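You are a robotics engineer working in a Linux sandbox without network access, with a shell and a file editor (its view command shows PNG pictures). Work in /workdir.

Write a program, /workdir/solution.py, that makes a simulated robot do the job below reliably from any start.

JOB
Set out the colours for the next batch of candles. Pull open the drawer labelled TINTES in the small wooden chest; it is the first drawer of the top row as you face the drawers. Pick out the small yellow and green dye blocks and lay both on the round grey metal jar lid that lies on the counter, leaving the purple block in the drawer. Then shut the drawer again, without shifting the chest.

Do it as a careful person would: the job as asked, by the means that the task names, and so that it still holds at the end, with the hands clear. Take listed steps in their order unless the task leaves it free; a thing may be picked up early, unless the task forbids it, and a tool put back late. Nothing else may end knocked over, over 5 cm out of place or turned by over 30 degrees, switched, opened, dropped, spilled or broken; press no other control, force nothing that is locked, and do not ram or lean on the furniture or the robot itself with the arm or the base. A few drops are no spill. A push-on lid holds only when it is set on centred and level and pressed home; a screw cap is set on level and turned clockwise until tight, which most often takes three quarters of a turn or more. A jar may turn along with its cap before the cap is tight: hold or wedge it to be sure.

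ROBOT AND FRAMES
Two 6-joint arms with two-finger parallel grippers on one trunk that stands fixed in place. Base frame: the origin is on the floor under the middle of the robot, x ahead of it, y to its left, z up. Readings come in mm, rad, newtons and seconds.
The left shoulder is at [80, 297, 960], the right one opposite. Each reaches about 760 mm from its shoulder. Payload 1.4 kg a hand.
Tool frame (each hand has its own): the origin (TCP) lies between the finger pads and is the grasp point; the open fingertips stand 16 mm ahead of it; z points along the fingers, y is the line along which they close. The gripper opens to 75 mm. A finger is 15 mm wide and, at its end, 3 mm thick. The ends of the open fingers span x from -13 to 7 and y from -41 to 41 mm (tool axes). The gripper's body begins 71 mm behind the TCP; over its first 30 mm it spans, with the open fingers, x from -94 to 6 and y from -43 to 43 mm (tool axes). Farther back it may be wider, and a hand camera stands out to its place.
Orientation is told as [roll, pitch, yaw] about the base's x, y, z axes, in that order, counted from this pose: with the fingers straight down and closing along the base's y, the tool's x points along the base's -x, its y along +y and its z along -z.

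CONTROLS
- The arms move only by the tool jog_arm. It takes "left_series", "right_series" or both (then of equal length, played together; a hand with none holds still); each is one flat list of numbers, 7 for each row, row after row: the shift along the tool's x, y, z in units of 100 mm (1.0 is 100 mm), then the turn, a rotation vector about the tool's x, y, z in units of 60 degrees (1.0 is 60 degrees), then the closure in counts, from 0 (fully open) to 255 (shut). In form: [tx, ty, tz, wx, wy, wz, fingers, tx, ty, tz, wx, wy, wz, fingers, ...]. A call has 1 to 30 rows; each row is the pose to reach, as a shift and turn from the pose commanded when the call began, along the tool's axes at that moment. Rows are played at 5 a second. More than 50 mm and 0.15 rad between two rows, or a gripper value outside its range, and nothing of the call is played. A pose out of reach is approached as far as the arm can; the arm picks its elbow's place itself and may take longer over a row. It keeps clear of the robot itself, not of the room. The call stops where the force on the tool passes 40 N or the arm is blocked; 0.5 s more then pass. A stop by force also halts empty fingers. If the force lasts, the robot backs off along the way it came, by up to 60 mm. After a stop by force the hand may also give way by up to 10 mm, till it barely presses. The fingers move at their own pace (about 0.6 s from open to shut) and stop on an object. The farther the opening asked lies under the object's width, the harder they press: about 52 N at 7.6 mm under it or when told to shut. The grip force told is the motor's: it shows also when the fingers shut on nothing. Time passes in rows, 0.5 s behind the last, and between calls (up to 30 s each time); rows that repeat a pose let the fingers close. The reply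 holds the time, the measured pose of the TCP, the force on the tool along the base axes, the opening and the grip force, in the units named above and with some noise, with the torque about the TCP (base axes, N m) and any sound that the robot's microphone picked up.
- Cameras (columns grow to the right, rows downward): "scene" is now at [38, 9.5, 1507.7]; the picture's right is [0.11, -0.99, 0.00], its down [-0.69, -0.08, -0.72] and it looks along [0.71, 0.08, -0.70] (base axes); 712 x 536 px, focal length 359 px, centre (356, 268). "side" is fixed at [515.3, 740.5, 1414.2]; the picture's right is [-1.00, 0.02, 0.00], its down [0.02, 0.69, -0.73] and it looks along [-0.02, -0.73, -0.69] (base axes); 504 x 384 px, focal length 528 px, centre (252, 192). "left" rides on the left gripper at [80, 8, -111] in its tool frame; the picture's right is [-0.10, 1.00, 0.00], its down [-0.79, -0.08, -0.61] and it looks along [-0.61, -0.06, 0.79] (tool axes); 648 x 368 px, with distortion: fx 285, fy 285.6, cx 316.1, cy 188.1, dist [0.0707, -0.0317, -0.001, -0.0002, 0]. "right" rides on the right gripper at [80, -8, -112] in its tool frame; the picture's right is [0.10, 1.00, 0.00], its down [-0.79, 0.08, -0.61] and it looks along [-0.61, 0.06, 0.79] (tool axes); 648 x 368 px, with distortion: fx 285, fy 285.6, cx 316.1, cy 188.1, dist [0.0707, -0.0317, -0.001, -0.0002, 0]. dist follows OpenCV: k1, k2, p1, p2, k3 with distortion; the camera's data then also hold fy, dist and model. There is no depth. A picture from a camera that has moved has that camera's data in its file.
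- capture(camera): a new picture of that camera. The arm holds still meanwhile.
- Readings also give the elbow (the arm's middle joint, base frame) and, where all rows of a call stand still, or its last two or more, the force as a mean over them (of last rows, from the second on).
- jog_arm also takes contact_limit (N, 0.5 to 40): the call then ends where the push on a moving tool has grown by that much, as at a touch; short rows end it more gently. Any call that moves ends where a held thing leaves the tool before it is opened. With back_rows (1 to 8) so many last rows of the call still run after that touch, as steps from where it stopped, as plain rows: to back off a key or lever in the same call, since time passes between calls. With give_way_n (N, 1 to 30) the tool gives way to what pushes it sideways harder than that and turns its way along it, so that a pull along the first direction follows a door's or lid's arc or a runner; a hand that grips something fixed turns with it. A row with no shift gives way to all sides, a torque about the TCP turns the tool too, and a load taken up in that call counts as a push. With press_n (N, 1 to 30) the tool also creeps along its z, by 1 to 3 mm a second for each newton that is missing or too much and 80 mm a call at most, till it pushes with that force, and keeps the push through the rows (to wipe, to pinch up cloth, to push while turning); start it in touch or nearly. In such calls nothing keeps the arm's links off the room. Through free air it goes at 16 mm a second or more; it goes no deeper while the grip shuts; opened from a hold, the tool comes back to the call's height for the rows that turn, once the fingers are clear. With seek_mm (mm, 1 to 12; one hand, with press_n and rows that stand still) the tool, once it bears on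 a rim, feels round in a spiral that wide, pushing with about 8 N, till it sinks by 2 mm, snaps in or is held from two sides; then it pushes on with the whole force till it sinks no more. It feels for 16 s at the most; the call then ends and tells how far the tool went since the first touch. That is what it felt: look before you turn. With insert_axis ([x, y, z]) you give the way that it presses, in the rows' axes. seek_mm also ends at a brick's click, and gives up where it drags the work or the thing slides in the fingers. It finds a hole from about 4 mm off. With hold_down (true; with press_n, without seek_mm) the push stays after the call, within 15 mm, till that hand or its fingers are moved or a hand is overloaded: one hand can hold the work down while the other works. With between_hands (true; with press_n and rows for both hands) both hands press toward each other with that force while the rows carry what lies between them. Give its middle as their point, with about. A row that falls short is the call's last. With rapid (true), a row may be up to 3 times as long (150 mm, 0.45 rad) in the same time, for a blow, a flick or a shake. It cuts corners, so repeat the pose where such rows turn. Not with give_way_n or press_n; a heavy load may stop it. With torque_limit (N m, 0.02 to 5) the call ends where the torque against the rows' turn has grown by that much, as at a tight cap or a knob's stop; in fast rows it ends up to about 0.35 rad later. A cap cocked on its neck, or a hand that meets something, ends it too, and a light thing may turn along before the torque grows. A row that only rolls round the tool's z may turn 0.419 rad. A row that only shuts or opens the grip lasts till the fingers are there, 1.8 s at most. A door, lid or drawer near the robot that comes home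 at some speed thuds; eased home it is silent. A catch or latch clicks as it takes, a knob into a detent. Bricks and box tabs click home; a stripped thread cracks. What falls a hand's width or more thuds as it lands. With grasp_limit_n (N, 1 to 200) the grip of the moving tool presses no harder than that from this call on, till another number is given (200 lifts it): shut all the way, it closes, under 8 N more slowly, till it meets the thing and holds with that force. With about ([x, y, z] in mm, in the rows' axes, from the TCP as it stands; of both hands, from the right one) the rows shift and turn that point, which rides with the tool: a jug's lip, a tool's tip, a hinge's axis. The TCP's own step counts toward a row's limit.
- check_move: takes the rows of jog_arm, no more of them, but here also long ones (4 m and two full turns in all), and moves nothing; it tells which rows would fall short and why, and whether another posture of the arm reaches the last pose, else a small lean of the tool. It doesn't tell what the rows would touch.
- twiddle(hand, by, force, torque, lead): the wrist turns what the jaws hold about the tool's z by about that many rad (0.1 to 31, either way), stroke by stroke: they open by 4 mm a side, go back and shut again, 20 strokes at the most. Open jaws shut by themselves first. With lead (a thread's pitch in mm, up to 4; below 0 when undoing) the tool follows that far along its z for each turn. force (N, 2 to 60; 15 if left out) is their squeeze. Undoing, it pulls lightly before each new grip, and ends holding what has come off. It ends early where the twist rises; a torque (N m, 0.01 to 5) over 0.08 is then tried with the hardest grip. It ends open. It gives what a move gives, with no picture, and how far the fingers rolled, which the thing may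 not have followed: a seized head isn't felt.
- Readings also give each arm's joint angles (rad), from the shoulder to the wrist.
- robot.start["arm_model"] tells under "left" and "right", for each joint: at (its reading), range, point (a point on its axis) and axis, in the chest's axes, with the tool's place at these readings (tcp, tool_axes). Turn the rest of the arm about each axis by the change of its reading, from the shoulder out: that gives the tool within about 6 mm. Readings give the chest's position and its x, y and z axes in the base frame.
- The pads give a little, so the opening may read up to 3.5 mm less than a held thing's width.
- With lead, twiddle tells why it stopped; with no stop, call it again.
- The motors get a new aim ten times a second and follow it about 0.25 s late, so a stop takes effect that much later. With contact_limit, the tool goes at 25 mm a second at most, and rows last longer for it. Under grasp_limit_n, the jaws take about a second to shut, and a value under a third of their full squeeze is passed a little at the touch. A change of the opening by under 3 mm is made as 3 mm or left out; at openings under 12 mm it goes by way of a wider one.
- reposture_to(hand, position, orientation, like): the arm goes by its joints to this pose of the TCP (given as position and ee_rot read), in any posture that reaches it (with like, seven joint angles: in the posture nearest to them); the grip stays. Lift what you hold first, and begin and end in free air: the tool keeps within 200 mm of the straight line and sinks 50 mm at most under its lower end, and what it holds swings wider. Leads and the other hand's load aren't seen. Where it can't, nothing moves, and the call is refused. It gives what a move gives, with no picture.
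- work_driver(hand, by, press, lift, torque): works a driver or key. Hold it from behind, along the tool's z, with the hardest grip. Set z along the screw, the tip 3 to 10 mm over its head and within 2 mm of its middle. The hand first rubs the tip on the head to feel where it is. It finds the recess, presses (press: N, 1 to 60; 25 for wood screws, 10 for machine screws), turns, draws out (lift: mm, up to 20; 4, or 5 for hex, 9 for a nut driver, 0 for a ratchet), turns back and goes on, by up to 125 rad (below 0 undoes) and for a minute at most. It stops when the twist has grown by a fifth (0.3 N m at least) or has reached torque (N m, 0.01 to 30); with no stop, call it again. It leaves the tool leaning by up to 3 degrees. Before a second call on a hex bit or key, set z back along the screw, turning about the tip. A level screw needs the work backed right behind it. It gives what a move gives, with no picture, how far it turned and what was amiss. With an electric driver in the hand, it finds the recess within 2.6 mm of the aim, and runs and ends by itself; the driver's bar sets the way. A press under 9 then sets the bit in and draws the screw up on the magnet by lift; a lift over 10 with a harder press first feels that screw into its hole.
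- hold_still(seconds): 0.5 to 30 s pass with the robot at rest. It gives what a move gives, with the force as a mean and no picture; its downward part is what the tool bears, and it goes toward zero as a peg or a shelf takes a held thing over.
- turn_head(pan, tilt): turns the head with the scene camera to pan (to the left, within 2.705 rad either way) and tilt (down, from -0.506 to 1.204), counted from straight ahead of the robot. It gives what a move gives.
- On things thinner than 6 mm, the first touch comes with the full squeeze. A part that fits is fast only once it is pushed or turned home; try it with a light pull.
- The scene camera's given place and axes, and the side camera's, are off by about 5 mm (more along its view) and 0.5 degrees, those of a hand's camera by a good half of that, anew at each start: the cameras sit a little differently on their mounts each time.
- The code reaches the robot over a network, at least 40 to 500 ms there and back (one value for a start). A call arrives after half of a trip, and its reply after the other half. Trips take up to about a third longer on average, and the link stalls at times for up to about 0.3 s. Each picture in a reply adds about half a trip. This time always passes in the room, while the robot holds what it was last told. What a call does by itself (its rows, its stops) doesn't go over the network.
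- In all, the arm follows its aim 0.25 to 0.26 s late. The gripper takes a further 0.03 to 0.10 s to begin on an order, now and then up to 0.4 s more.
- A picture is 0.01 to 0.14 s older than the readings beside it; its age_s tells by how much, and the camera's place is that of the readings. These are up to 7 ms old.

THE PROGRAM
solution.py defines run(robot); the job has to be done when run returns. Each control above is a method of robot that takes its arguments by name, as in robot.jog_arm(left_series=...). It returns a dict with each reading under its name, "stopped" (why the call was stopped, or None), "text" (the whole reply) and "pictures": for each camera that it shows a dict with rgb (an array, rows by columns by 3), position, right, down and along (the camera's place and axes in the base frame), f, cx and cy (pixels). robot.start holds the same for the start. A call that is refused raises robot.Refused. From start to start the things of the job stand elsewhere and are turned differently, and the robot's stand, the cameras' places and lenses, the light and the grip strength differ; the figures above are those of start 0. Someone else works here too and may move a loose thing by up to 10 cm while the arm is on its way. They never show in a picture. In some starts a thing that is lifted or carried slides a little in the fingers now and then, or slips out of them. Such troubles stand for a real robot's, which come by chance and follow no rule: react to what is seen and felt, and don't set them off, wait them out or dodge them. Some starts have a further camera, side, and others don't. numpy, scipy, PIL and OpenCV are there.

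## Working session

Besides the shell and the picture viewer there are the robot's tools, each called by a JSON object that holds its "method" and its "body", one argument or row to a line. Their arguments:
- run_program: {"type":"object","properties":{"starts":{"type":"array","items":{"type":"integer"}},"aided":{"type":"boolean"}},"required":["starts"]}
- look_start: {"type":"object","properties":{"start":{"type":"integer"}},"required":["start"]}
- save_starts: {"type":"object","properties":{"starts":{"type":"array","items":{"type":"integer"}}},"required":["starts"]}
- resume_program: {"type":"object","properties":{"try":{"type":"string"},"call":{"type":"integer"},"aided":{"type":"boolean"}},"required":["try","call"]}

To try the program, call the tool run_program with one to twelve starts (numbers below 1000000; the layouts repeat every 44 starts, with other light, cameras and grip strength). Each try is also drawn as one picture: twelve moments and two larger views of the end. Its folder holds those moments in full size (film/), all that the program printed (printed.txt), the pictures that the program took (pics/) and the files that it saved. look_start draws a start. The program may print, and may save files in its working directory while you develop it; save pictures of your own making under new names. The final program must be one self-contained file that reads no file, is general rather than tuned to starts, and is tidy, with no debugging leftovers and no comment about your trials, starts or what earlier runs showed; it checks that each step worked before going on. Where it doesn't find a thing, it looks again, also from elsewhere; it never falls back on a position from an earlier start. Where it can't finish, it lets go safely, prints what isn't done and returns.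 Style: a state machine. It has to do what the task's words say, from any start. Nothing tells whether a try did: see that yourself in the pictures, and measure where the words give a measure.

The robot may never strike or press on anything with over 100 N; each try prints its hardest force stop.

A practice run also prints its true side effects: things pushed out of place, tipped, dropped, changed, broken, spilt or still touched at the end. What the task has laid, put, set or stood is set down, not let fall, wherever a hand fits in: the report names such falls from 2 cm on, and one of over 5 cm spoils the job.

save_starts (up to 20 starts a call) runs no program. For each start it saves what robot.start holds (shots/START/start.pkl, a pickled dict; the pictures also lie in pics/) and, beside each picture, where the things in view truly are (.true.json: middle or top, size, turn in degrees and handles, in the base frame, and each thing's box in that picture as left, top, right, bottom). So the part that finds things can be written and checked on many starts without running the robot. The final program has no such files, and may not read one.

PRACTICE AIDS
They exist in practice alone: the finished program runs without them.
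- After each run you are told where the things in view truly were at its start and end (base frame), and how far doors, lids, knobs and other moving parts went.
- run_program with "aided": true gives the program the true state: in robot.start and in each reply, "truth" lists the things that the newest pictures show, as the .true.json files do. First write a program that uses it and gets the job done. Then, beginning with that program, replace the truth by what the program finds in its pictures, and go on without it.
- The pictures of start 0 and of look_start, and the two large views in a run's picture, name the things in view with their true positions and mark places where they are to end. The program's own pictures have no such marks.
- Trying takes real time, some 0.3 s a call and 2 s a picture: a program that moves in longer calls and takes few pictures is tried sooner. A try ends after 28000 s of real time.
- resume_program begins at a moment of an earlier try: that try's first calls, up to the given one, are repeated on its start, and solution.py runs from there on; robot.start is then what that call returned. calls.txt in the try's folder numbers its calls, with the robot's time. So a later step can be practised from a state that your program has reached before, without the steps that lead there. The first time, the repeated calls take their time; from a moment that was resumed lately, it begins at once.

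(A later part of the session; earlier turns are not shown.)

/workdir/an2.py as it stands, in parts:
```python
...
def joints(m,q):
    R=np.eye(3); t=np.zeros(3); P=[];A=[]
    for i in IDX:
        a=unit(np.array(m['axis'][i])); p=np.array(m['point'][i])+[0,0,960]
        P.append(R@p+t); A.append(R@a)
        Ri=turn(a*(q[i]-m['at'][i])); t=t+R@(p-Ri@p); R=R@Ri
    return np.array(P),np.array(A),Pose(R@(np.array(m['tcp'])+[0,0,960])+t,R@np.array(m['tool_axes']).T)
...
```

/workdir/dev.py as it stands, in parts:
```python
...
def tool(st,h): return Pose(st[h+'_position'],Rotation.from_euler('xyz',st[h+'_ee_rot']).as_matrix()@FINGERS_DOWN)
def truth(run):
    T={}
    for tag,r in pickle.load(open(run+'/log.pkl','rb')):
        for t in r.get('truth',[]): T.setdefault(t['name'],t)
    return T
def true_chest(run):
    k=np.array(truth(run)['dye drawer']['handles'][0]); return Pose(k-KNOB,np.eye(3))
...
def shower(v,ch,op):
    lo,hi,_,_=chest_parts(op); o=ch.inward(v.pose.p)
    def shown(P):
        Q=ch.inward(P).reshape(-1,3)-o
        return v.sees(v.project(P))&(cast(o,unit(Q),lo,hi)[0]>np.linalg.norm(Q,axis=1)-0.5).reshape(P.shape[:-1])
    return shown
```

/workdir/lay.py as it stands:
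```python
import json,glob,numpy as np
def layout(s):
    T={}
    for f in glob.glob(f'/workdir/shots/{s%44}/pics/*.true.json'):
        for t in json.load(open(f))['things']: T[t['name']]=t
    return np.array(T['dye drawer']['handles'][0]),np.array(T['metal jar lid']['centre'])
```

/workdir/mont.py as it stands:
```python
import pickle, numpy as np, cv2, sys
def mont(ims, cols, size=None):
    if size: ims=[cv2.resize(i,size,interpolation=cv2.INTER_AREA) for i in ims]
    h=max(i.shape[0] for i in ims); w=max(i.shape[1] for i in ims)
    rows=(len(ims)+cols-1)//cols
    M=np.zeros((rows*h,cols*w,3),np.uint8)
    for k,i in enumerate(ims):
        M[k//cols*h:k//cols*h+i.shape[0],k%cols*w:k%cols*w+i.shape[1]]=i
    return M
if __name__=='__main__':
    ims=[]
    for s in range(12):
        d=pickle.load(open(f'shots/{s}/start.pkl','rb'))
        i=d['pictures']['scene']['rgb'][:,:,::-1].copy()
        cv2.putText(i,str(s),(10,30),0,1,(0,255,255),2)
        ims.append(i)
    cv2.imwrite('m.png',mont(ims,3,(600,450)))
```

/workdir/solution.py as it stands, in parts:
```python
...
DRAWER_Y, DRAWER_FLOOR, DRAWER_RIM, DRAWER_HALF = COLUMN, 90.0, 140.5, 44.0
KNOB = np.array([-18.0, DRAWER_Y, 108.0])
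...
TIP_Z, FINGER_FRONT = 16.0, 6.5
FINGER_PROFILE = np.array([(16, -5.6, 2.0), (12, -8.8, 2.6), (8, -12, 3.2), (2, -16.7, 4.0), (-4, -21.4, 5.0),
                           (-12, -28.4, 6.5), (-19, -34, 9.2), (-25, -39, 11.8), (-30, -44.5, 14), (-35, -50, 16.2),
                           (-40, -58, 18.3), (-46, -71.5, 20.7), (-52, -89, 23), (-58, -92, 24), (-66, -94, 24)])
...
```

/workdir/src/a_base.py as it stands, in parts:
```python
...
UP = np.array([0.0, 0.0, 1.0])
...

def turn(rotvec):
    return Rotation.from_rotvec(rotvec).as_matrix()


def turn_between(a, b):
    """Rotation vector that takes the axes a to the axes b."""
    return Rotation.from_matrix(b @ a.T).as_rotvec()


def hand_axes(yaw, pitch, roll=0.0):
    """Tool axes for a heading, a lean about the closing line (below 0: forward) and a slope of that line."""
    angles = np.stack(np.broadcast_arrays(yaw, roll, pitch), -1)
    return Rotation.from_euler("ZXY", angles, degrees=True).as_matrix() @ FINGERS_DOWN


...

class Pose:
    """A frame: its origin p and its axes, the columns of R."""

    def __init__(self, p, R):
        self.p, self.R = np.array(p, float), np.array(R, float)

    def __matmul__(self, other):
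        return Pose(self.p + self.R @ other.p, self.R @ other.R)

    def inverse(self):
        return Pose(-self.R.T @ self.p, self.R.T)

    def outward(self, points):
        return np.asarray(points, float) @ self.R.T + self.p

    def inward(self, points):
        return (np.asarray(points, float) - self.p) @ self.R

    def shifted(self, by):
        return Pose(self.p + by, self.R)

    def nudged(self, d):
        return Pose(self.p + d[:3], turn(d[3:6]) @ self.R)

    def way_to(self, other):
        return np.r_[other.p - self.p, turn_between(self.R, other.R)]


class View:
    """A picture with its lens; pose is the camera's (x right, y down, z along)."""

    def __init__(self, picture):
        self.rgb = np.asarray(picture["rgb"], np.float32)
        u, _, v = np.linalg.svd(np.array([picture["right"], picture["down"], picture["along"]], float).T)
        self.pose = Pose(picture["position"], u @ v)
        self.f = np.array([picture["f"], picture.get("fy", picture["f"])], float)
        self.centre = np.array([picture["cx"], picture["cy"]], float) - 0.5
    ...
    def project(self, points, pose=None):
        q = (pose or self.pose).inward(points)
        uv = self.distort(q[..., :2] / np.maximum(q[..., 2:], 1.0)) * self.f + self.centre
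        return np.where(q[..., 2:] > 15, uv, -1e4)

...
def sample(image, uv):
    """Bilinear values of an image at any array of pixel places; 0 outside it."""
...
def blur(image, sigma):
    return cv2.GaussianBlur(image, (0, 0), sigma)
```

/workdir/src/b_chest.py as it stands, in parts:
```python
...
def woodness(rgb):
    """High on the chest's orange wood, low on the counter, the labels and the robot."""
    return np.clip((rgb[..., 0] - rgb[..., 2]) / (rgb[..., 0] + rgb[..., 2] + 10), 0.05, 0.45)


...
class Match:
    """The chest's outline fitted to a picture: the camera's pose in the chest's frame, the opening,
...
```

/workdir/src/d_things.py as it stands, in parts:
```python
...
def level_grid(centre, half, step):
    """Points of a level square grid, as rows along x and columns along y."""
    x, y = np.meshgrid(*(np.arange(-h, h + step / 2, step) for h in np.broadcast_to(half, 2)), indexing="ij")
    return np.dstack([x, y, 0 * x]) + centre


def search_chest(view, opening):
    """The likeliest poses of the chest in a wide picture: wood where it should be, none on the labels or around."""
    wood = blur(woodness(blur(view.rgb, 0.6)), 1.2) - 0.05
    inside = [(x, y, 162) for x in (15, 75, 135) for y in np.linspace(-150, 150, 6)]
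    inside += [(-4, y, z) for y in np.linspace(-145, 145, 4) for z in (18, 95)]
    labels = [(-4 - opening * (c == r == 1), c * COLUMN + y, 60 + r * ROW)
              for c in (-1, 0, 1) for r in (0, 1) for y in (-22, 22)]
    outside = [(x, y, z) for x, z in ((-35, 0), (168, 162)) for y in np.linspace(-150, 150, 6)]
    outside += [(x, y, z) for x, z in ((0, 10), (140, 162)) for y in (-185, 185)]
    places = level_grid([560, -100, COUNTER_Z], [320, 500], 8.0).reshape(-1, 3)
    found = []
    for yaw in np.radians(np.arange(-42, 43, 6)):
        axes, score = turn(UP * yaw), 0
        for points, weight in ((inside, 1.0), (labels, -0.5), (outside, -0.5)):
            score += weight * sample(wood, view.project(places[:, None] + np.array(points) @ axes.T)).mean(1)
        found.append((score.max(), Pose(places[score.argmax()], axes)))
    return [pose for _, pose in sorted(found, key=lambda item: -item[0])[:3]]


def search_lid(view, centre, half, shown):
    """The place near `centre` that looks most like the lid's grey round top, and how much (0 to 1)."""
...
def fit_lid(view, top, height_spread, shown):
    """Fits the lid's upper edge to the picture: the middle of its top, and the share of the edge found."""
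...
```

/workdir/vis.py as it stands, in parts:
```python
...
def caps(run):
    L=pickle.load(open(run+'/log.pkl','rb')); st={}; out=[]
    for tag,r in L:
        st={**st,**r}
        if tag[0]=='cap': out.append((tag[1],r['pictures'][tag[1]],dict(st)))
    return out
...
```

```bash
cd /workdir; python - <<'E'
import re
s=open('src/a_base.py').read()
old=s[s.index('class Pose:'):s.index('class View:')]
new='''class Pose:
    """A frame, or an array of frames: the origin p and the axes, the columns of R."""

    def __init__(self, p, R):
        p, R = np.asarray(p, float), np.asarray(R, float)
        shape = np.broadcast_shapes(p.shape[:-1], R.shape[:-2])
        self.p, self.R = np.broadcast_to(p, shape + (3,)), np.broadcast_to(R, shape + (3, 3))

    def __getitem__(self, index):
        return Pose(self.p[index], self.R[index])

    def __matmul__(self, other):
        return Pose(self.p + (self.R @ other.p[..., None])[..., 0], self.R @ other.R)

    def inverse(self):
        return Pose(-self.R.T @ self.p, self.R.T)

    def outward(self, points):
        origin = self.p if self.p.ndim == 1 else self.p[..., None, :]
        return np.asarray(points, float) @ self.R.swapaxes(-1, -2) + origin

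    def inward(self, points):
        return (np.asarray(points, float) - self.p) @ self.R

    def shifted(self, by):
        return Pose(self.p + by, self.R)

    def nudged(self, d):
        return Pose(self.p + d[..., :3], turn(d[..., 3:6]) @ self.R)

    def way_to(self, other):
        return np.concatenate([other.p - self.p, turn_between(self.R, other.R)], -1)


'''
s=s.replace(old,new)
s=s.replace('''def turn(rotvec):
    return Rotation.from_rotvec(rotvec).as_matrix()
''','''def turn(rotvec):
    rotvec = np.array(rotvec, float)
    return Rotation.from_rotvec(rotvec.reshape(-1, 3)).as_matrix().reshape(rotvec.shape + (3,))
''').replace("b @ a.T","b @ a.swapaxes(-1, -2)")
open('src/a_base.py','w').write(s)
E
cat > src/e_chain.py <<'E'


# An arm's joints: heading, shoulder, elbow, wrist pitch, wrist swing and twist, each followed by a link along x.
ARM_BASE = {"left": np.array([60.0, 300.0, 960.0]), "right": np.array([60.0, -300.0, 960.0])}
JOINT_AXES = np.eye(3)[[2, 1, 1, 1, 2, 0]]
LINKS = np.array([20.0, 264.0, 252.3, 74.0, 0.0, 0.0])
JOINT_LOW = np.array([-2.5, -3.1, 0.2, -1.29, -1.53, -2.05])
JOINT_HIGH = np.array([2.5, 0.48, 2.81, 1.77, 1.53, 2.05])
FLANGE = Pose([166.3, 0, -44], [[0, 0, 1], [0, 1, 0], [-1, 0, 0]])


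def link_ends(base, joints):
    """The frames at the ends of the six links."""
    frames = [Pose(base, np.eye(3))]
    for k, (axis, length) in enumerate(zip(JOINT_AXES, LINKS)):
        axes = turn(axis * joints[..., k:k + 1])
        frames.append(frames[-1] @ Pose(axes[..., 0] * length, axes))
    return frames[1:]


def tool_at(base, joints):
    return link_ends(base, joints)[-1] @ FLANGE


def joints_for(base, tool):
    """Joint angles for tool poses, elbow up; an elbow below 0 stands for a pose beyond the arm's length."""
    wrist = tool @ FLANGE.inverse()
    x, y, z = np.moveaxis(wrist.p - base, -1, 0)
    heading = np.arctan2(y, x)
    axes = turn(-heading[..., None] * UP) @ wrist.R
    lean = np.arctan2(-axes[..., 2, 0], axes[..., 0, 0])
    swing = np.arcsin(np.clip(axes[..., 1, 0], -1, 1))
    twist = np.arctan2(-axes[..., 1, 2], axes[..., 1, 1])
    hub, upper, fore, last = LINKS[:4]
    out, down = np.hypot(x, y) - hub - last * np.cos(lean), -z - last * np.sin(lean)
    cosine = (out ** 2 + down ** 2 - upper ** 2 - fore ** 2) / (2 * upper * fore)
    elbow = np.arccos(np.clip(cosine, -1, 1)) - np.sqrt(2 * np.maximum(cosine - 1, 0))
    shoulder = np.arctan2(down, out) - np.arctan2(fore * np.sin(elbow), upper + fore * np.cos(elbow))
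    return np.stack([heading, shoulder, elbow, lean - shoulder - elbow, swing, twist], -1)


def joint_margin(joints):
    return np.minimum(joints - JOINT_LOW, JOINT_HIGH - joints).min(-1)
E
cat > t16.py <<'E'
from dev import *
rg=np.random.default_rng(0); q=rg.uniform(JOINT_LOW,JOINT_HIGH,(2000,6))*[0.4,0.3,1,1,1,1]
T=tool_at(ARM_BASE['left'],q); q2=joints_for(ARM_BASE['left'],T); print(np.percentile(np.abs(q-q2).max(1),[50,70,90]))
st=pickle.load(open('shots/0/start.pkl','rb'))
for h in ARM_BASE: print(joints_for(ARM_BASE[h],tool(st,h)),st[h+'_joint angles'])
import json
from lay import layout
T=json.load(open('shots/0/pics/'+sorted(__import__('os').listdir('shots/0/pics'))[0].split('.')[0]+'.true.json')) if 0 else None
rel={}
for s in range(44):
    k,l=layout(s)
    for f in glob.glob('shots/%d/pics/*.true.json'%s):
        J=json.load(open(f)); J=J['things'] if isinstance(J,dict) else J
        for t in J:
            c=t.get('centre',t.get('top'))
            if c is not None: rel.setdefault(t['name'],{})[s]=np.r_[c,np.array(c[:2])-l[:2],t.get('size',[0,0,0])]
for n,d in rel.items():
    a=np.array(list(d.values())); print(n,len(a),a.min(0).round(),a.max(0).round())
E
python t16.py
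```

```text
[0. 0. 0.]
[-0.16 -1.5   1.57  1.49  0.01 -0.16] [0.162, 0.072, 0.0, 1.813, 1.255, 1.578, 0.161]
[ 0.82 -1.17  1.1   1.64 -0.01  0.82] [0.822, 0.403, 0.0, 1.34, 1.396, 1.578, 0.82]
dye drawer 44 [ 375. -180.  830. -153. -303.    0.    0.    0.] [ 731.  129.  830.  113. -121.    0.    0.    0.]
metal jar lid 44 [382.  -8. 726.   0.   0.  74.  72.  12.] [722. 281. 726.   0.   0.  74.  72.  12.]
wick drawer 38 [ 375. -287.  830. -153. -410.    0.    0.    0.] [ 731.   22.  830.  113. -228.    0.    0.    0.]
tag drawer 41 [ 375. -394.  830. -153. -517.    0.    0.    0.] [ 731.  -85.  830.  113. -335.    0.    0.    0.]
clip drawer 40 [ 375. -180.  753. -153. -303.    0.    0.    0.] [ 731.  129.  753.  113. -121.    0.    0.    0.]
cork drawer 36 [ 375. -287.  753. -153. -410.    0.    0.    0.] [ 731.   22.  753.  113. -228.    0.    0.    0.]
small drawer chest 37 [ 396. -287.  801. -132. -410.  330.  150.  162.] [ 752.   22.  801.  134. -228.  330.  150.  162.]
sundries drawer 39 [ 375. -394.  753. -153. -517.    0.    0.    0.] [ 731.  -85.  753.  113. -335.    0.    0.    0.]
flat brush 30 [ 604.  279.  757. -100.   98.  182.   36.   14.] [704. 380. 757. 239. 281. 182.  36.  14.]
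black hot plate dial 7 [ 541.  475.  786. -131.  319.    0.    0.    0.] [591. 575. 786. 130. 355.   0.   0.   0.]
long plywood board 2 [ 645. -725.  729.   78. -955.  599.  419.   18.] [ 645. -725.  729.  263. -909.  599.  419.   18.]
melting pot 1 [670. 525. 896. 178. 339. 174. 243. 155.] [670. 525. 896. 178. 339. 174. 243. 155.]
```

```bash
cd /workdir; cat > st1.py <<'E'
from dev import *
from lay import layout
def fingers(gap):
    z=np.r_[16,12,8,2,-4,-12,np.arange(-16,-67,-4)]; pz,pb,pt=FINGER_PROFILE[::-1].T
    back,th=np.interp(z,pz,pb),np.interp(z,pz,pt); P=[]
    for zz,b,t in zip(z,back,th):
        for x in np.linspace(FINGER_FRONT,b,2+int((6.5-b)/9)):
            for sg in(-1,1):
                P.append([x,sg*(gap/2+t),zz])
                if zz>5: P.append([x,sg*gap/2,zz])
    P+=[[x,y,z] for x in np.linspace(-94,6,6) for y in(-43,0,43) for z in(-71,-101)]
    return np.array(P)
def sdf(P,lo,hi):
    d=np.maximum(np.array(lo,np.float32)-P,P-np.array(hi,np.float32)); return np.linalg.norm(np.maximum(d,0),axis=-1)+np.minimum(d.max(-1),0)
op=97
def cands(blk,others,maxroll=12):
    g=np.array([(y,p,r) for y in range(-130,131,5) for p in range(-55,26,5) for r in range(-maxroll,maxroll+1,4)],float)
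    R=hand_axes(g[:,0],g[:,1],g[:,2]); out=[]
    mis=np.radians(np.abs((g[:,0]-blk[2]+45)%90-45)); width=13*(np.cos(mis)+np.sin(mis))+1
    best=np.full(len(g),-99.); bp=np.zeros((len(g),3)); bg=np.zeros(len(g)); bd=np.zeros(len(g))
    boxes=[([-4,-48.4,80],[1,48.4,152.7]),([1,-46,80],[5.5,46,145]),([0,42.5,80],[130,46.5,145]),([0,-46.5,80],[130,-42.5,145]),([op,-272,0],[op+150,58,162])]
    for gap in(20,24,28):
        Q=(fingers(gap)@R.transpose(0,2,1)).astype(np.float32); low=Q[:,:,2].min(1)
        pad=np.array([(x,0,z) for x in np.arange(-14,7,1.5) for z in np.arange(4,16.1,1.5) if x>=np.interp(z,[2,16],[-15.6,-4.6])])@R.transpose(0,2,1)
        hgt=pad[...,2]-low[:,None]+1; w=np.clip(8-hgt,0,1)+1e-9; c=(pad*w[...,None]).sum(1)/w.sum(1)[:,None]
        depth=8-hgt.min(1)-7*np.abs(R[:,2,1])
        for dx in(-3,0,3):
          for dy in(-2,0,2):
            p=np.c_[blk[0]-c[:,0]+dx,blk[1]-c[:,1]+dy,91-low]; W=Q+p[:,None].astype(np.float32)
            cl=np.min([sdf(W,*b).min(1) for b in boxes],0)
            near=Q[:,:28]+p[:,None]
            for o in others: cl=np.minimum(cl,sdf((near-[o[0],o[1],90])@turn(UP*np.radians(o[2])),[-7,-7,-50],[7,7,8]).min(1)+1)
            own=(gap-width)/2-np.abs(R[:,0,1]*dx+R[:,1,1]*dy)
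            cl=np.minimum(cl,own*1.5)-0.03*(abs(dx)+abs(dy)); b=(cl>best)&(depth>2.5); best[b]=cl[b]; bp[b]=p[b]; bg[b]=gap; bd[b]=depth[b]
    k=best>-8
    return g[k],R[k],bp[k],best[k],bg[k],bd[k]
Y,G,Pu=(40.4,24,0),(52.4,0,20),(64.4,-24,40)
C={'G':cands(G,[Y,Pu]),'Y':cands(Y,[Pu]),'Yc':cands((50,4,0),[Pu])}
pickle.dump(C,open('cands.pkl','wb'))
E
time python st1.py; cat > st2.py <<'E'
from dev import *
from lay import layout
C=pickle.load(open('cands.pkl','rb')); op=97
def ok(h,T): return joint_margin(joints_for(ARM_BASE[h],T))>0.05
L=sorted(range(44),key=lambda s:layout(s)[0][0])
for s in L:
    k,l=layout(s); o=k-KNOB+[-op,DRAWER_Y,0]; line='%2d %4d %4d'%(s,k[0],k[1])
    for n in C:
        g,R,p,cl,gap,dep=C[n]; line+=' |'+n
        for h in ARM_BASE:
            T=Pose(p+o,R); f=ok(h,T)&(ok(h,T.shifted(UP*70))|ok(h,T.shifted(-R[:,:,2]*70/np.abs(R[:,2,2:]))))
            sc=np.where(f,cl,-99); i=sc.argmax(); line+=' %4.1f %4d %3d %3d'%(cl[i],*g[i]) if f[i] else ' '*18
    line+=' |lid'
    for h in ARM_BASE:
        d=l-ARM_BASE[h]; hd=np.degrees(np.arctan2(d[1],d[0])); ps=np.arange(0,-75,-5); R=hand_axes(hd,ps); f=ok(h,Pose(l*[1,1,0]+[0,0,733]-R@[4,0,16],R))
        line+=' %3d'%ps[f][0] if f.any() else '    '
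    print(line)
E
python st2.py
```

```text
23  303  -73 |G  8.2  -85 -25   0  8.3   95 -25  -4 |Y  8.7  -90  -5  -8  6.0   85 -35   8 |Yc  9.2  -90 -15   0  9.0   90 -20   0 |lid   0 -35
37  338  -73 |G  8.2  -85 -25   0  8.3   95 -25  -4 |Y  8.7  -90  -5  -8  6.0   85 -35   8 |Yc  9.2  -90 -15   0  9.0   90 -20   0 |lid -10 -30
 9  352  -73 |G  8.2  -85 -25   0  8.3   95 -25  -4 |Y  8.7  -90  -5  -8  6.0   85 -35   8 |Yc  9.2  -90 -15   0  9.0   90 -20   0 |lid   0 -20
 6  358 -123 |G  8.2  -85 -25   0  8.3   95 -25  -4 |Y  5.3  -90 -10  -4  6.0   85 -35   8 |Yc  9.2  -90 -15   0  9.0   90 -20   0 |lid   0 -30
 8  378 -123 |G  8.2  -85 -25   0  8.3   95 -25  -4 |Y  5.3  -90 -10  -4  6.4  -85   0  -4 |Yc  9.2  -90 -15   0  9.0   90 -20   0 |lid   0  -5
16  382  -73 |G  8.2  -85 -25   0  8.3   95 -25  -4 |Y  7.5  -90  -5  -4  6.0   85 -35   8 |Yc  9.2  -90 -15   0  9.0   90 -20   0 |lid   0 -20
32  391  -73 |G  8.2  -85 -25   0  8.3   95 -25  -4 |Y  7.5  -90  -5  -4  6.0   85 -35   8 |Yc  9.2  -90 -15   0  9.0   90 -20   0 |lid   0 -30
10  394 -123 |G  8.2  -85 -25   0  8.3   95 -25  -4 |Y  4.9  -90 -10   0  6.4  -85  -5  -4 |Yc  9.2  -90 -15   0  9.0   90 -20   0 |lid -25 -45
34  398 -123 |G  8.2  -85 -25   0  8.3   95 -25  -4 |Y  4.9  -90 -10   0  6.4  -85  -5  -4 |Yc  9.2  -90 -15   0  9.0   90 -20   0 |lid -35 -40
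20  406 -123 |G  8.2  -85 -25   0  8.3   95 -25  -4 |Y  4.9  -90 -10   0  6.4  -85  -5  -4 |Yc  9.2  -90 -15   0  9.0   90 -20   0 |lid   0 -25
22  409  -73 |G  8.2  -85 -25   0  8.3   95 -25  -4 |Y  5.3  -90 -10  -4  6.0   85 -35   8 |Yc  9.2  -90 -15   0  9.0   90 -20   0 |lid   0 -20
25  431 -123 |G  8.2  -85 -25   0  8.3   95 -25  -4 |Y  2.9  -90 -10   4  6.4  -85  -5  -4 |Yc  9.0  -90 -20   0  9.1  -85 -15   0 |lid   0   0
15  446  -73 |G  8.2  -85 -25   0  8.3   95 -25  -4 |Y  4.9  -90 -10   0  6.0   85 -35   8 |Yc  9.2  -90 -15   0  9.0   90 -20   0 |lid -20 -45
 5  459 -123 |G  8.2  -85 -25   0  8.3   95 -25  -4 |Y  1.2  -90 -15   4  8.7  -90  -5  -8 |Yc  8.9  -90 -25   0  9.1  -85 -15   0 |lid   0 -35
 2  470  -73 |G  8.2  -85 -25   0  8.3   95 -25  -4 |Y  2.9  -90 -10   4  6.4  -85   0  -4 |Yc  9.0  -90 -20   0  9.0   90 -20   0 |lid -15 -30
35  477   19 |G  8.2  -85 -25   0  8.3   95 -25  -4 |Y  7.5  -90  -5  -4  6.0   85 -35   8 |Yc  9.2  -90 -15   0  9.0   90 -20   0 |lid   0 -40
38  477   -2 |G  8.2  -85 -25   0  8.3   95 -25  -4 |Y  5.3  -90 -10  -4  6.0   85 -35   8 |Yc  9.2  -90 -15   0  9.0   90 -20   0 |lid   0 -40
12  478  -73 |G  8.2  -85 -25   0  8.3   95 -25  -4 |Y  2.9  -90 -10   4  6.4  -85  -5  -4 |Yc  9.0  -90 -20   0  9.0   90 -20   0 |lid   0 -20
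33  478  -73 |G  8.2  -85 -25   0  8.3   95 -25  -4 |Y  2.9  -90 -10   4  6.4  -85  -5  -4 |Yc  9.0  -90 -20   0  9.0   90 -20   0 |lid  -5 -35
18  489  -73 |G  8.2  -85 -25   0  8.3   95 -25  -4 |Y  1.7   10 -30   8  6.4  -85  -5  -4 |Yc  9.0  -90 -20   0  9.0   90 -20   0 |lid -35 -70
39  489  -73 |G  8.2  -85 -25   0  8.3   95 -25  -4 |Y  1.7   10 -30   8  6.4  -85  -5  -4 |Yc  9.0  -90 -20   0  9.0   90 -20   0 |lid -15 -60
 4  492 -123 |G  6.6  -85 -30   0  8.3   95 -25  -4 |Y -0.9  -55 -25  -4  7.5  -90  -5  -4 |Yc  5.8  -95 -25   8  9.1  -90 -10   0 |lid -15 -35
14  493  -73 |G  8.2  -85 -25   0  8.3   95 -25  -4 |Y  1.7   10 -30   8  6.4  -85  -5  -4 |Yc  8.9  -90 -25   0  9.0   90 -20   0 |lid -15 -25
40  497  -73 |G  8.2  -85 -25   0  8.3   95 -25  -4 |Y  1.2  -90 -15   4  6.4  -85   0  -4 |Yc  8.9  -90 -25   0  9.0   90 -20   0 |lid -30 -50
 0  527  111 |G  8.2  -85 -25   0  4.2   90 -30  -8 |Y  7.5  -90  -5  -4  4.2   95 -45   0 |Yc  9.2  -90 -15   0  6.2   -5 -30   8 |lid -40    
 7  527   70 |G  8.2  -85 -25   0  7.4   90 -25  -4 |Y  5.1  -90  -5   0  5.2   85 -40   8 |Yc  9.2  -90 -15   0  7.5    0 -30   4 |lid -45    
13  527   80 |G  8.2  -85 -25   0  6.6   85 -30   0 |Y  5.3  -90 -10  -4  5.2   85 -40   8 |Yc  9.2  -90 -15   0  7.5    0 -30   4 |lid -40    
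19  527   45 |G  8.2  -85 -25   0  8.3   95 -25  -4 |Y  4.9  -90 -10   0  6.0   85 -35   8 |Yc  9.2  -90 -15   0  8.1  100 -25  -4 |lid -15 -65
21  527 -180 |G -0.6  -90 -45   8  8.3   95 -25  -4 |Y -1.0  -90 -55  -8  7.5  -90  -5  -4 |Yc -1.0  -80 -45   0  9.2  -90 -15   0 |lid -40 -40
24  527   41 |G  8.2  -85 -25   0  8.3   95 -25  -4 |Y  4.9  -90 -10   0  6.0   85 -35   8 |Yc  9.2  -90 -15   0  8.1  100 -25  -4 |lid -40    
26  527   52 |G  8.2  -85 -25   0  8.3   95 -25  -4 |Y  5.1  -90  -5   0  6.0   85 -35   8 |Yc  9.2  -90 -15   0  7.9    0 -20   4 |lid -25    
28  527  -58 |G  7.4  -90 -25   4  8.3   95 -25  -4 |Y  0.7    5 -30   8  6.0   85 -35   8 |Yc  7.5    0 -30   4  9.0   90 -20   0 |lid   0 -35
36  527  129 |G  8.2  -85 -25   0  2.3   -5 -35   8 |Y  7.5  -90  -5  -4  2.3   95 -50   0 |Yc  9.2  -90 -15   0  4.1    0 -35   8 |lid -25    
 3  545  -73 |G  5.3  -85 -30   4  8.3   95 -25  -4 |Y -0.3    5 -35   8  6.0   85 -35   8 |Yc  5.1   10 -30  -4  9.0   90 -20   0 |lid -10 -55
41  557  -23 |G  7.4  -90 -25   4  8.3   95 -25  -4 |Y  1.7   10 -30   8  5.5   90 -35   4 |Yc  7.5    0 -30   4  8.3   95 -20  -4 |lid -45    
11  559 -123 |G  0.6    0 -40  -8  8.3   95 -25  -4 |Y -1.0  -90 -55  -8  6.0   85 -35   8 |Yc -0.6   -5 -40  -4  9.0   90 -20   0 |lid -40    
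27  570  -73 |G  2.8   -5 -35   0  8.3   95 -25  -4 |Y -1.0  -90 -55  -8  5.5   90 -35   4 |Yc  2.3    5 -35  -4  9.0   90 -25   0 |lid -40    
 1  577  -24 |G  5.3  -85 -30   4  7.4   90 -25  -4 |Y  0.7    5 -30   8  4.4  100 -40  -4 |Yc  7.5    0 -30   4  7.9    0 -20   4 |lid  -5 -55
42  577  -65 |G  2.8   -5 -35   0  8.3   95 -25  -4 |Y -1.0  -90 -55  -8  4.5   90 -40   4 |Yc  4.4    0 -35   0  7.9    0 -20   4 |lid -45    
43  597  -73 |G  1.5    0 -40  -4  6.6  100 -25  -8 |Y -1.0  -90 -55   8  3.7    5 -20  12 |Yc -0.1    0 -35  -8  7.9    0 -20   4 |lid -40 -60
29  602  -23 |G  3.2   10 -30  -8  4.4  -15 -25   8 |Y -1.0   90  20  -4  1.7   10 -25   8 |Yc  4.4    0 -35   0  7.5    0 -30   4 |lid -35    
30  611  -23 |G  2.8   -5 -35   0  4.4  -15 -25   8 |Y -1.0  -90 -55   8  1.7   10 -25   8 |Yc  4.4    0 -35   0  7.5    0 -30   4 |lid -15 -50
31  628  -73 |G -1.2  -70 -55  -8  4.4  -15 -25   8 |Y -1.0  -90 -55   8  1.7   10 -25   8 |Yc -1.0  -70 -55  -8  7.5    0 -30   4 |lid -25    
17  659  -73 |G -1.5  -25 -55   8  3.2   -5 -30   8 |Y -1.4  -65 -55  -8  0.7    5 -30   8 |Yc -1.4  -35 -55   4  4.5    0 -35   4 |lid -30 -50
real	0m49.173s
user	0m47.536s
sys	0m1.820s
```

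```bash
cd /workdir; cat > t17.py <<'E'
from dev import *
for run in sorted(glob.glob('runs/00[78]*')):
  L=pickle.load(open(run+'/log.pkl','rb')); st=dict(L[0][1]); D={'left':[],'right':[]}
  for tag,r in L[1:]:
    if tag[0]=='go':
        h=tag[1]; q0=joints_for(ARM_BASE[h],tool(st,h)); st.update(r); q1=joints_for(ARM_BASE[h],tool(st,h)); qc=joints_for(ARM_BASE[h],Pose(tag[2],tag[3]))
        if not r['stopped'] and not any('out of reach' in k for k in r) and r[h+'_finger_force']<3 and q1[2]>0.25: D[h].append(np.degrees(np.r_[q1-q0,qc-q1]))
    else: st.update(r)
  for h in D:
    a=np.array(D[h]); o=''
    if len(a)<8: continue
    for j in range(6):
        for sg in(1,-1):
            k=(a[:,j]*sg>0.15)&(a[:,j]*sg<12); o+=' %5.2f(%.2f)'%(np.median(a[k,6+j]),np.std(a[k,6+j])) if k.sum()>1 else ' '*12
        o+=' |'
    print(run[9:],h[0],o)
a=np.array(D['right']); print(a[2:26])
E
python t17.py
```

```text
start17 r              -0.07(0.04) |  0.83(0.02) -0.06(0.61) | -0.16(0.45)             |  0.48(0.16)             |  0.16(0.08) -0.02(0.48) |             -0.27(0.07) |
start23 l   0.20(0.09) -0.19(0.16) |  0.82(0.20) -0.61(0.39) | -0.12(0.46) -0.81(0.55) |  0.28(0.34) -0.18(0.29) |  0.11(0.20) -0.30(0.30) |  0.33(0.17) -0.33(0.19) |
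start23 r  -0.34(0.49) -0.60(0.16) | -0.16(0.37) -0.61(0.49) |  0.39(0.44) -0.11(0.22) | -0.09(0.21) -0.47(0.43) |  0.44(0.14)  0.30(0.21) |  0.12(0.30) -0.52(0.12) |
start28 l   0.22(0.01) -0.11(0.11) |  0.42(0.57)  0.22(0.74) | -0.58(0.57) -0.61(0.22) |             -0.04(0.15) |  0.11(0.45) -0.01(0.36) |             -0.32(0.12) |
start28 r   0.13(0.04) -0.26(0.17) |  0.77(0.24) -0.54(0.64) | -0.12(0.39) -0.71(0.30) |  0.49(0.24)  0.18(0.46) |  0.35(0.25) -0.19(0.07) |  0.13(0.14) -0.25(0.26) |
start5 l   0.19(0.02) -0.03(0.01) |  0.69(0.14)  0.06(0.99) | -0.55(1.03) -0.62(0.28) |  0.45(0.31) -0.41(0.65) | -0.12(0.10) -0.33(0.25) |             -0.16(0.08) |
start5 r   0.20(0.13) -0.25(0.12) |  0.60(0.13) -0.51(0.49) |  0.19(0.34) -0.30(0.21) |  0.37(0.47) -0.54(0.56) |  0.50(0.15) -0.26(0.16) |  0.22(0.32) -0.54(0.17) |
start7 l   0.22(0.09) -0.20(0.10) |  0.64(0.34) -0.91(0.76) | -0.02(0.16) -0.64(0.53) |  0.50(0.29) -0.09(0.29) |  0.30(0.17) -0.33(0.11) |  0.05(0.12) -0.24(0.21) |
start84 l   0.24(0.08) -0.15(0.03) |  0.63(0.60)  0.77(0.26) | -0.54(0.47) -0.90(0.17) |  0.69(0.15) -0.22(0.04) | -0.06(0.18) -0.09(0.30) |             -0.10(0.19) |
start84 r   0.17(0.09) -0.26(0.04) |  0.65(0.16) -0.44(0.38) |  0.14(0.37) -0.64(0.06) |  0.51(0.20) -0.14(0.31) |  0.24(0.08) -0.13(0.29) |  0.17(0.24) -0.26(0.28) |
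start23 r   0.12(0.19) -0.15(0.05) |  0.71(0.14) -0.78(0.30) |  0.56(0.36) -0.76(0.29) |  0.44(0.22) -0.47(0.41) |  0.30(0.23) -0.38(0.20) |  0.29(0.17) -0.26(0.13) |
[[-1.59  6.42 -9.1   2.13  0.32 -1.16 -0.12  0.71 -0.75  0.54  0.24 -0.3 ]
 [ 1.61 -4.79  7.38 -1.45 -0.21  1.11  0.12 -0.87  0.73 -0.54 -0.47  0.2 ]
 [ 0.12 -0.97  0.72 -0.46 -0.31  0.13  0.13 -0.77  0.71 -0.62 -0.63  0.26]
 [ 0.25 -0.08  0.35 -0.3  -0.75  0.11 -0.12 -0.59  0.37 -0.4  -0.03  0.21]
 [-0.23  0.04 -0.04  0.01  0.31 -0.05 -0.14 -0.45  0.06 -0.2   0.25  0.22]
 [ 0.18  0.   -0.03  0.02 -0.    0.   -0.34 -0.31 -0.22 -0.01  0.54  0.22]
 [ 3.44  2.69 -3.92  0.64 -1.27  2.98  0.13  0.78 -0.9   0.71 -0.33  0.28]
 [-3.48 -1.83  3.39 -0.45  1.12 -2.68 -0.16 -0.72  0.26 -0.01  0.43 -0.3 ]
 [-0.16 -0.55 -0.03  0.03  0.36 -0.38 -0.15 -0.88  0.52 -0.04  0.5  -0.23]
 [ 0.08 -0.25  0.28 -0.04 -0.04  0.07 -0.22 -0.8   0.53 -0.03  0.61 -0.22]
 [-0.03 -0.02  0.07 -0.05  0.01 -0.02 -0.26 -0.7   0.46  0.02  0.7  -0.19]
 [-0.1   0.   -0.    0.07  0.25 -0.04 -0.21 -0.6   0.4   0.01  0.54 -0.12]
 [ 0.16  0.15 -6.26  5.94 -0.1  -0.   -0.1   0.37 -1.2   1.02 -0.06  0.07]
 [-0.03 -0.16  6.48 -6.15 -0.05  0.06 -0.07  0.11 -0.29  0.2  -0.01  0.01]
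 [-0.08  0.01 -0.01  0.01  0.04 -0.07 -0.05  0.21 -0.57  0.4  -0.06  0.09]
 [-0.06 -0.   -0.04  0.05  0.   -0.    0.02  0.32 -0.81  0.55 -0.11  0.18]
 [ 0.04  0.09 -0.28  0.42 -0.03  0.03  0.05  0.33 -0.76  0.29 -0.12  0.23]
 [ 0.    0.    0.    0.    0.    0.    0.08  0.35 -0.72  0.02 -0.14  0.28]
 [ 2.01 -5.26  6.96 -1.28 -0.69  1.59  0.14 -0.69  0.72 -0.71 -0.38  0.3 ]
 [-1.77  4.87 -6.68  0.73  0.37 -1.27 -0.2   0.4  -0.24  0.28  0.3  -0.27]
 [-0.1  -0.02  0.11 -0.1  -0.07 -0.08 -0.31  0.82 -0.6   0.66  0.66 -0.45]
 [-0.34  0.7  -0.75  0.73  0.86 -0.36 -0.08  0.54 -0.2   0.32  0.17 -0.28]
 [ 0.07 -0.05  0.08  0.13 -0.21 -0.04  0.08  0.3   0.12 -0.17 -0.1  -0.05]
 [ 0.03 -0.   -0.02  0.02 -0.02  0.03  0.21  0.07  0.47 -0.67 -0.36  0.14]]
```

```bash
cd /workdir; cat > t18.py <<'E'
from dev import *
L=pickle.load(open('runs/007_start7/log.pkl','rb'))
for tag,r in L[1:6]: print(tag[:2],[k for k in r])
print(L[1][1]['text'])
seen=set()
for run in sorted(glob.glob('runs/00*')):
    try: L=pickle.load(open(run+'/log.pkl','rb'))
    except Exception: continue
    for tag,r in L:
        for k in r:
            if k not in seen and (' ' in k or 'sound' in k): seen.add(k); print(run,repr(k),str(r[k])[:200])
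        if r.get('stopped'): print(run,'STOP',r['stopped'])
E
python t18.py; ls runs/007_start7 runs/007_start7/pics | head -20
```

```text
('go', 'left') ['stopped', 'text', 't', 'left_position', 'left_ee_rot', 'left_force', 'left_ft_torque', 'left_finger_gap', 'left_finger_force', 'left_joint angles', 'left_elbow', 'right_position', 'right_ee_rot', 'right_force', 'right_ft_torque', 'right_finger_gap', 'right_finger_force', 'right_joint angles', 'right_elbow', "left joints allow a turn about the tool's z of", 'chest position', 'chest axes', 'head pan, tilt', 'truth', 'pictures']
('cap', 'left') ['stopped', 'text', 'taken', 'truth', 'pictures']
('go', 'right') ['stopped', 'text', 't', 'left_position', 'left_ee_rot', 'left_force', 'left_ft_torque', 'left_finger_gap', 'left_finger_force', 'left_joint angles', 'left_elbow', 'right_position', 'right_ee_rot', 'right_force', 'right_ft_torque', 'right_finger_gap', 'right_finger_force', 'right_joint angles', 'right_elbow', "right joints allow a turn about the tool's z of", 'chest position', 'chest axes', 'head pan, tilt', 'truth', 'pictures']
('cap', 'right') ['stopped', 'text', 'taken', 'truth', 'pictures']
he ['stopped', 'text', 't', 'left_position', 'left_ee_rot', 'left_force', 'left_ft_torque', 'left_finger_gap', 'left_finger_force', 'left_joint angles', 'left_elbow', 'right_position', 'right_ee_rot', 'right_force', 'right_ft_torque', 'right_finger_gap', 'right_finger_force', 'right_joint angles', 'right_elbow', 'chest position', 'chest axes', 'head pan, tilt', 'truth', 'pictures']
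t: 2.1
left_position: [301.8, 379.7, 995.7]
left_ee_rot: [-0.005, 0.012, 0.002]
left_force: [-1.5, -1.0, -2.6]
left_ft_torque: [0.07, -0.1, 0.04]
left_finger_gap: 75.0
left_finger_force: 0.0
left_joint angles: [-0.272, 0.106, 0.0, 1.653, 1.395, 1.569, -0.271]
left_elbow: [106.0, 313.1, 1221.9]
right_position: [262.0, -73.0, 1006.7]
right_ee_rot: [0.009, 0.002, 0.003]
right_force: [-0.5, 0.4, -0.9]
right_ft_torque: [0.02, 0.02, -0.02]
right_finger_gap: 75.0
right_finger_force: 0.1
right_joint angles: [0.742, 0.243, 0.0, 1.447, 1.449, 1.564, 0.74]
right_elbow: [120.8, -243.9, 1215.8]
left joints allow a turn about the tool's z of: [1.745, -2.443]
chest position: [-0.0, 0.1, 959.8]
chest axes: [[1.0, 0.0, 0.0], [0.0, 1.0, 0.0], [0.0, 0.0, 1.0]]
head pan, tilt: [-0.007, 0.88]
runs/004_start2 'left_joint angles' [0.396, 0.407, 0.0, 1.492, 1.253, 1.578, 0.393]
runs/004_start2 'right_joint angles' [0.463, 0.145, 0.0, 1.52, 1.471, 1.566, 0.463]
runs/004_start2 'chest position' [0.0, -0.1, 960.2]
runs/004_start2 'chest axes' [[1.0, -0.0002, 0.0], [0.0002, 1.0, 0.0], [0.0, 0.0, 1.0]]
runs/004_start2 'head pan, tilt' [-0.188, 0.853]
runs/004_start2 "left joints allow a turn about the tool's z of" [2.094, -2.269]
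runs/004_start2 "right joints allow a turn about the tool's z of" [2.443, -1.745]
runs/004_start2 'left_mean force' [-1.23, -0.15, 0.75]
runs/004_start2 'right_mean force' [-3.36, -2.68, 0.86]
runs/005_start2 'right hand out of reach, approached as far as the arm can' row 1 (row 1: joint 4 at its end (1 is at the shoulder); short by 9.0 mm and 0.105 rad)
runs/005_start2 'left hand out of reach, approached as far as the arm can' row 5 (row 5: joint 4 at its end (1 is at the shoulder); short by 5.0 mm and 0.052 rad)
runs/007_start17 'stops so far' 1, the hardest at 40 N
runs/007_start17 'stopped in row 2 (left hand)' the force on the tool passed its limit at 40 N (the readings are from after the stop); the commanded pose is now the measured one
runs/007_start17 STOP stopped in row 2 (left hand): the force on the tool passed its limit at 40 N (the readings are from after the stop); the commanded pose is now the measured one
runs/007_start7:
calls.txt
film
film.png
log.pkl
pics
printed.txt
solution.py

runs/007_start7/pics:
000_left.json
000_left.png
000_right.json
000_right.png
000_scene.json
000_scene.png
000_side.json
000_side.png
002_left.json
002_left.png
```

```bash
cd /workdir; python - <<'E'
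s=open('src/d_things.py').read()
s=s.replace('''    wood = blur(woodness(blur(view.rgb, 0.6)), 1.2) - 0.05
''','''    rgb = blur(view.rgb, 0.6)
    wood = blur((woodness(rgb).clip(0, 0.35) - 0.05) * (rgb[..., 0] > 1.1 * rgb[..., 1]), 1.2)
''')
s=s.replace('''    return [pose for _, pose in sorted(found, key=lambda item: -item[0])[:3]]
''','''    return [pose for _, pose in sorted(found, key=lambda item: -item[0])[:4]]


def match_from_afar(view, chest, opening, opening_spread):
    """Matches the chest, whose place on the counter is only roughly known, to a picture of the scene camera."""
    pose = chest.inverse() @ view.pose
    slides = np.array([[10, 0, 0, 0, 0, 0, 0], [0, 10, 0, 0, 0, 0, 0], 0.05 * np.r_[np.cross(UP, pose.p), UP, 0]])
    spread = slides.T @ slides + np.diag([5, 5, 6, 0.009, 0.009, 0.009, opening_spread]) ** 2
    return Match(view, pose, opening, spread)


def bare_counter(view, grid, lid, shown):
    """Which points of a level grid look like the plain counter round the lid."""
    rgb = np.log(sample(blur(view.rgb, 0.8), view.project(grid)) + 15)
    known, away = shown(grid), np.linalg.norm((grid - lid)[..., :2], axis=-1)
    off = rgb - np.median(rgb[known & (away > 50) & (away < 90)], 0)
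    light = off.mean(-1)
    edges = np.hypot(*np.gradient(blur(light, 0.8))) / np.linalg.norm(grid[1, 0] - grid[0, 0])
    return known & (np.abs(light) < 0.55) & (np.ptp(off, axis=-1) < 0.15) & (edges < 0.01)
''')
open('src/d_things.py','w').write(s)
E
cat > t19.py <<'E'
from dev import *
ims=[]
for s in (5,7,17,23,28,84):
    run='runs/007_start%d'%s; C=caps(run); ch=true_chest(run); lid=np.array(truth(run)['metal jar lid']['centre'])+[0,0,6]; op=0
    for k,(c,p,st) in enumerate(C):
        o=[t['now'] for t in st['truth'] if t['name']=='dye drawer']; op=o[0] if o else op
        if c!='scene': continue
        v=View(p); t=time.time(); ms=[match_from_afar(v,g,op,1) for g in search_chest(v,op)]; m=max(ms,key=lambda m:m.count)
        e=v.pose@m.pose.inverse(); v.pose=ch@m.pose; sh=shower(v,ch,op)
        f,sc=search_lid(v,[560,100,732],[300,350],sh); top,share=fit_lid(v,f,1,sh)
        print(s,k,[(x.count,round(x.share,2)) for x in ms],e.p-ch.p,np.degrees(turn_between(np.eye(3),e.R)),'op %.1f'%(m.opening-op),'lid',top-lid,'%.2f %.2f'%(sc,share),'%.1fs'%(time.time()-t))
        if k==2:
            g=level_grid([550,50,720],[300,400],4.); b=bare_counter(v,g,top,sh); im=sample(v.rgb,v.project(g))[...,::-1].copy(); im[b,1]=255
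            ims.append(np.ascontiguousarray(im[::-1,::-1]).astype(np.uint8))
cv2.imwrite('m.png',mont(ims,3,(603,453)))
E
python t19.py
```

```text
5 2 [(470, np.float64(0.9)), (469, np.float64(0.9)), (473, np.float64(0.9)), (464, np.float64(0.89))] [ 2.33  7.52 -3.69] [0.27 0.12 0.18] op 0.3 lid [-4.21 -2.53  0.18] 0.63 0.77 1.8s
5 7 [(449, np.float64(0.9)), (448, np.float64(0.89)), (449, np.float64(0.9)), (448, np.float64(0.9))] [ 2.9   7.57 -4.12] [0.36 0.13 0.13] op -0.2 lid [-5.27 -2.52  0.18] 0.63 0.78 1.4s
7 2 [(433, np.float64(0.86)), (432, np.float64(0.86)), (433, np.float64(0.86)), (101, np.float64(0.3))] [-0.12  6.74  5.98] [0.05 0.01 0.11] op 0.2 lid [ 1.41 -0.26  0.  ] 0.54 0.85 1.5s
7 7 [(442, np.float64(0.92)), (444, np.float64(0.92)), (443, np.float64(0.92)), (203, np.float64(0.44))] [0.93 7.15 5.4 ] [ 0.2  -0.11  0.07] op -0.0 lid [-0.19 -0.64  0.01] 0.56 0.83 1.3s
17 2 [(529, np.float64(0.94)), (532, np.float64(0.94)), (528, np.float64(0.94)), (254, np.float64(0.48))] [4.13 4.97 0.86] [ 0.37  0.01 -0.41] op 0.1 lid [-0.43 -1.13  0.03] 0.62 0.97 1.6s
17 7 [(500, np.float64(0.97)), (500, np.float64(0.97)), (500, np.float64(0.97)), (135, np.float64(0.29))] [4.34 4.76 0.7 ] [ 0.42 -0.06 -0.27] op 0.1 lid [-0.06 -0.74  0.03] 0.62 0.97 1.4s
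23 2 [(383, np.float64(0.91)), (382, np.float64(0.9)), (106, np.float64(0.29)), (81, np.float64(0.37))] [ 3.84  1.28 -0.04] [-0.42  0.24  0.43] op -0.2 lid [-1.84 -2.43  0.18] 0.71 0.82 1.6s
23 7 [(379, np.float64(0.9)), (377, np.float64(0.89)), (196, np.float64(0.48)), (83, np.float64(0.17))] [ 3.89  1.3  -0.09] [-0.39  0.23  0.45] op -0.2 lid [-1.79 -2.45  0.19] 0.71 0.82 1.4s
28 2 [(527, np.float64(0.98)), (527, np.float64(0.98)), (528, np.float64(0.98)), (170, np.float64(0.34))] [ 3.58 -6.32 -0.6 ] [-0.11 -0.05 -0.36] op 0.3 lid [0.95 0.11 0.01] 0.58 0.97 1.6s
28 7 [(502, np.float64(0.99)), (502, np.float64(0.99)), (328, np.float64(0.66)), (502, np.float64(0.98))] [ 4.43 -6.32 -1.21] [-0.02 -0.12 -0.37] op -0.2 lid [0.22 0.19 0.  ] 0.60 0.97 1.4s
84 2 [(526, np.float64(0.98)), (525, np.float64(0.98)), (525, np.float64(0.98)), (148, np.float64(0.31))] [ 4.83 -3.76  1.38] [-0.53 -0.19 -0.17] op 0.7 lid [-0.97 -0.5   0.04] 0.55 0.95 1.6s
84 7 [(499, np.float64(0.98)), (500, np.float64(0.98)), (495, np.float64(0.97)), (500, np.float64(0.98))] [ 5.04 -3.77  1.28] [-0.4  -0.2  -0.09] op 0.4 lid [-0.97 -0.52  0.  ] 0.54 0.97 1.4s
```

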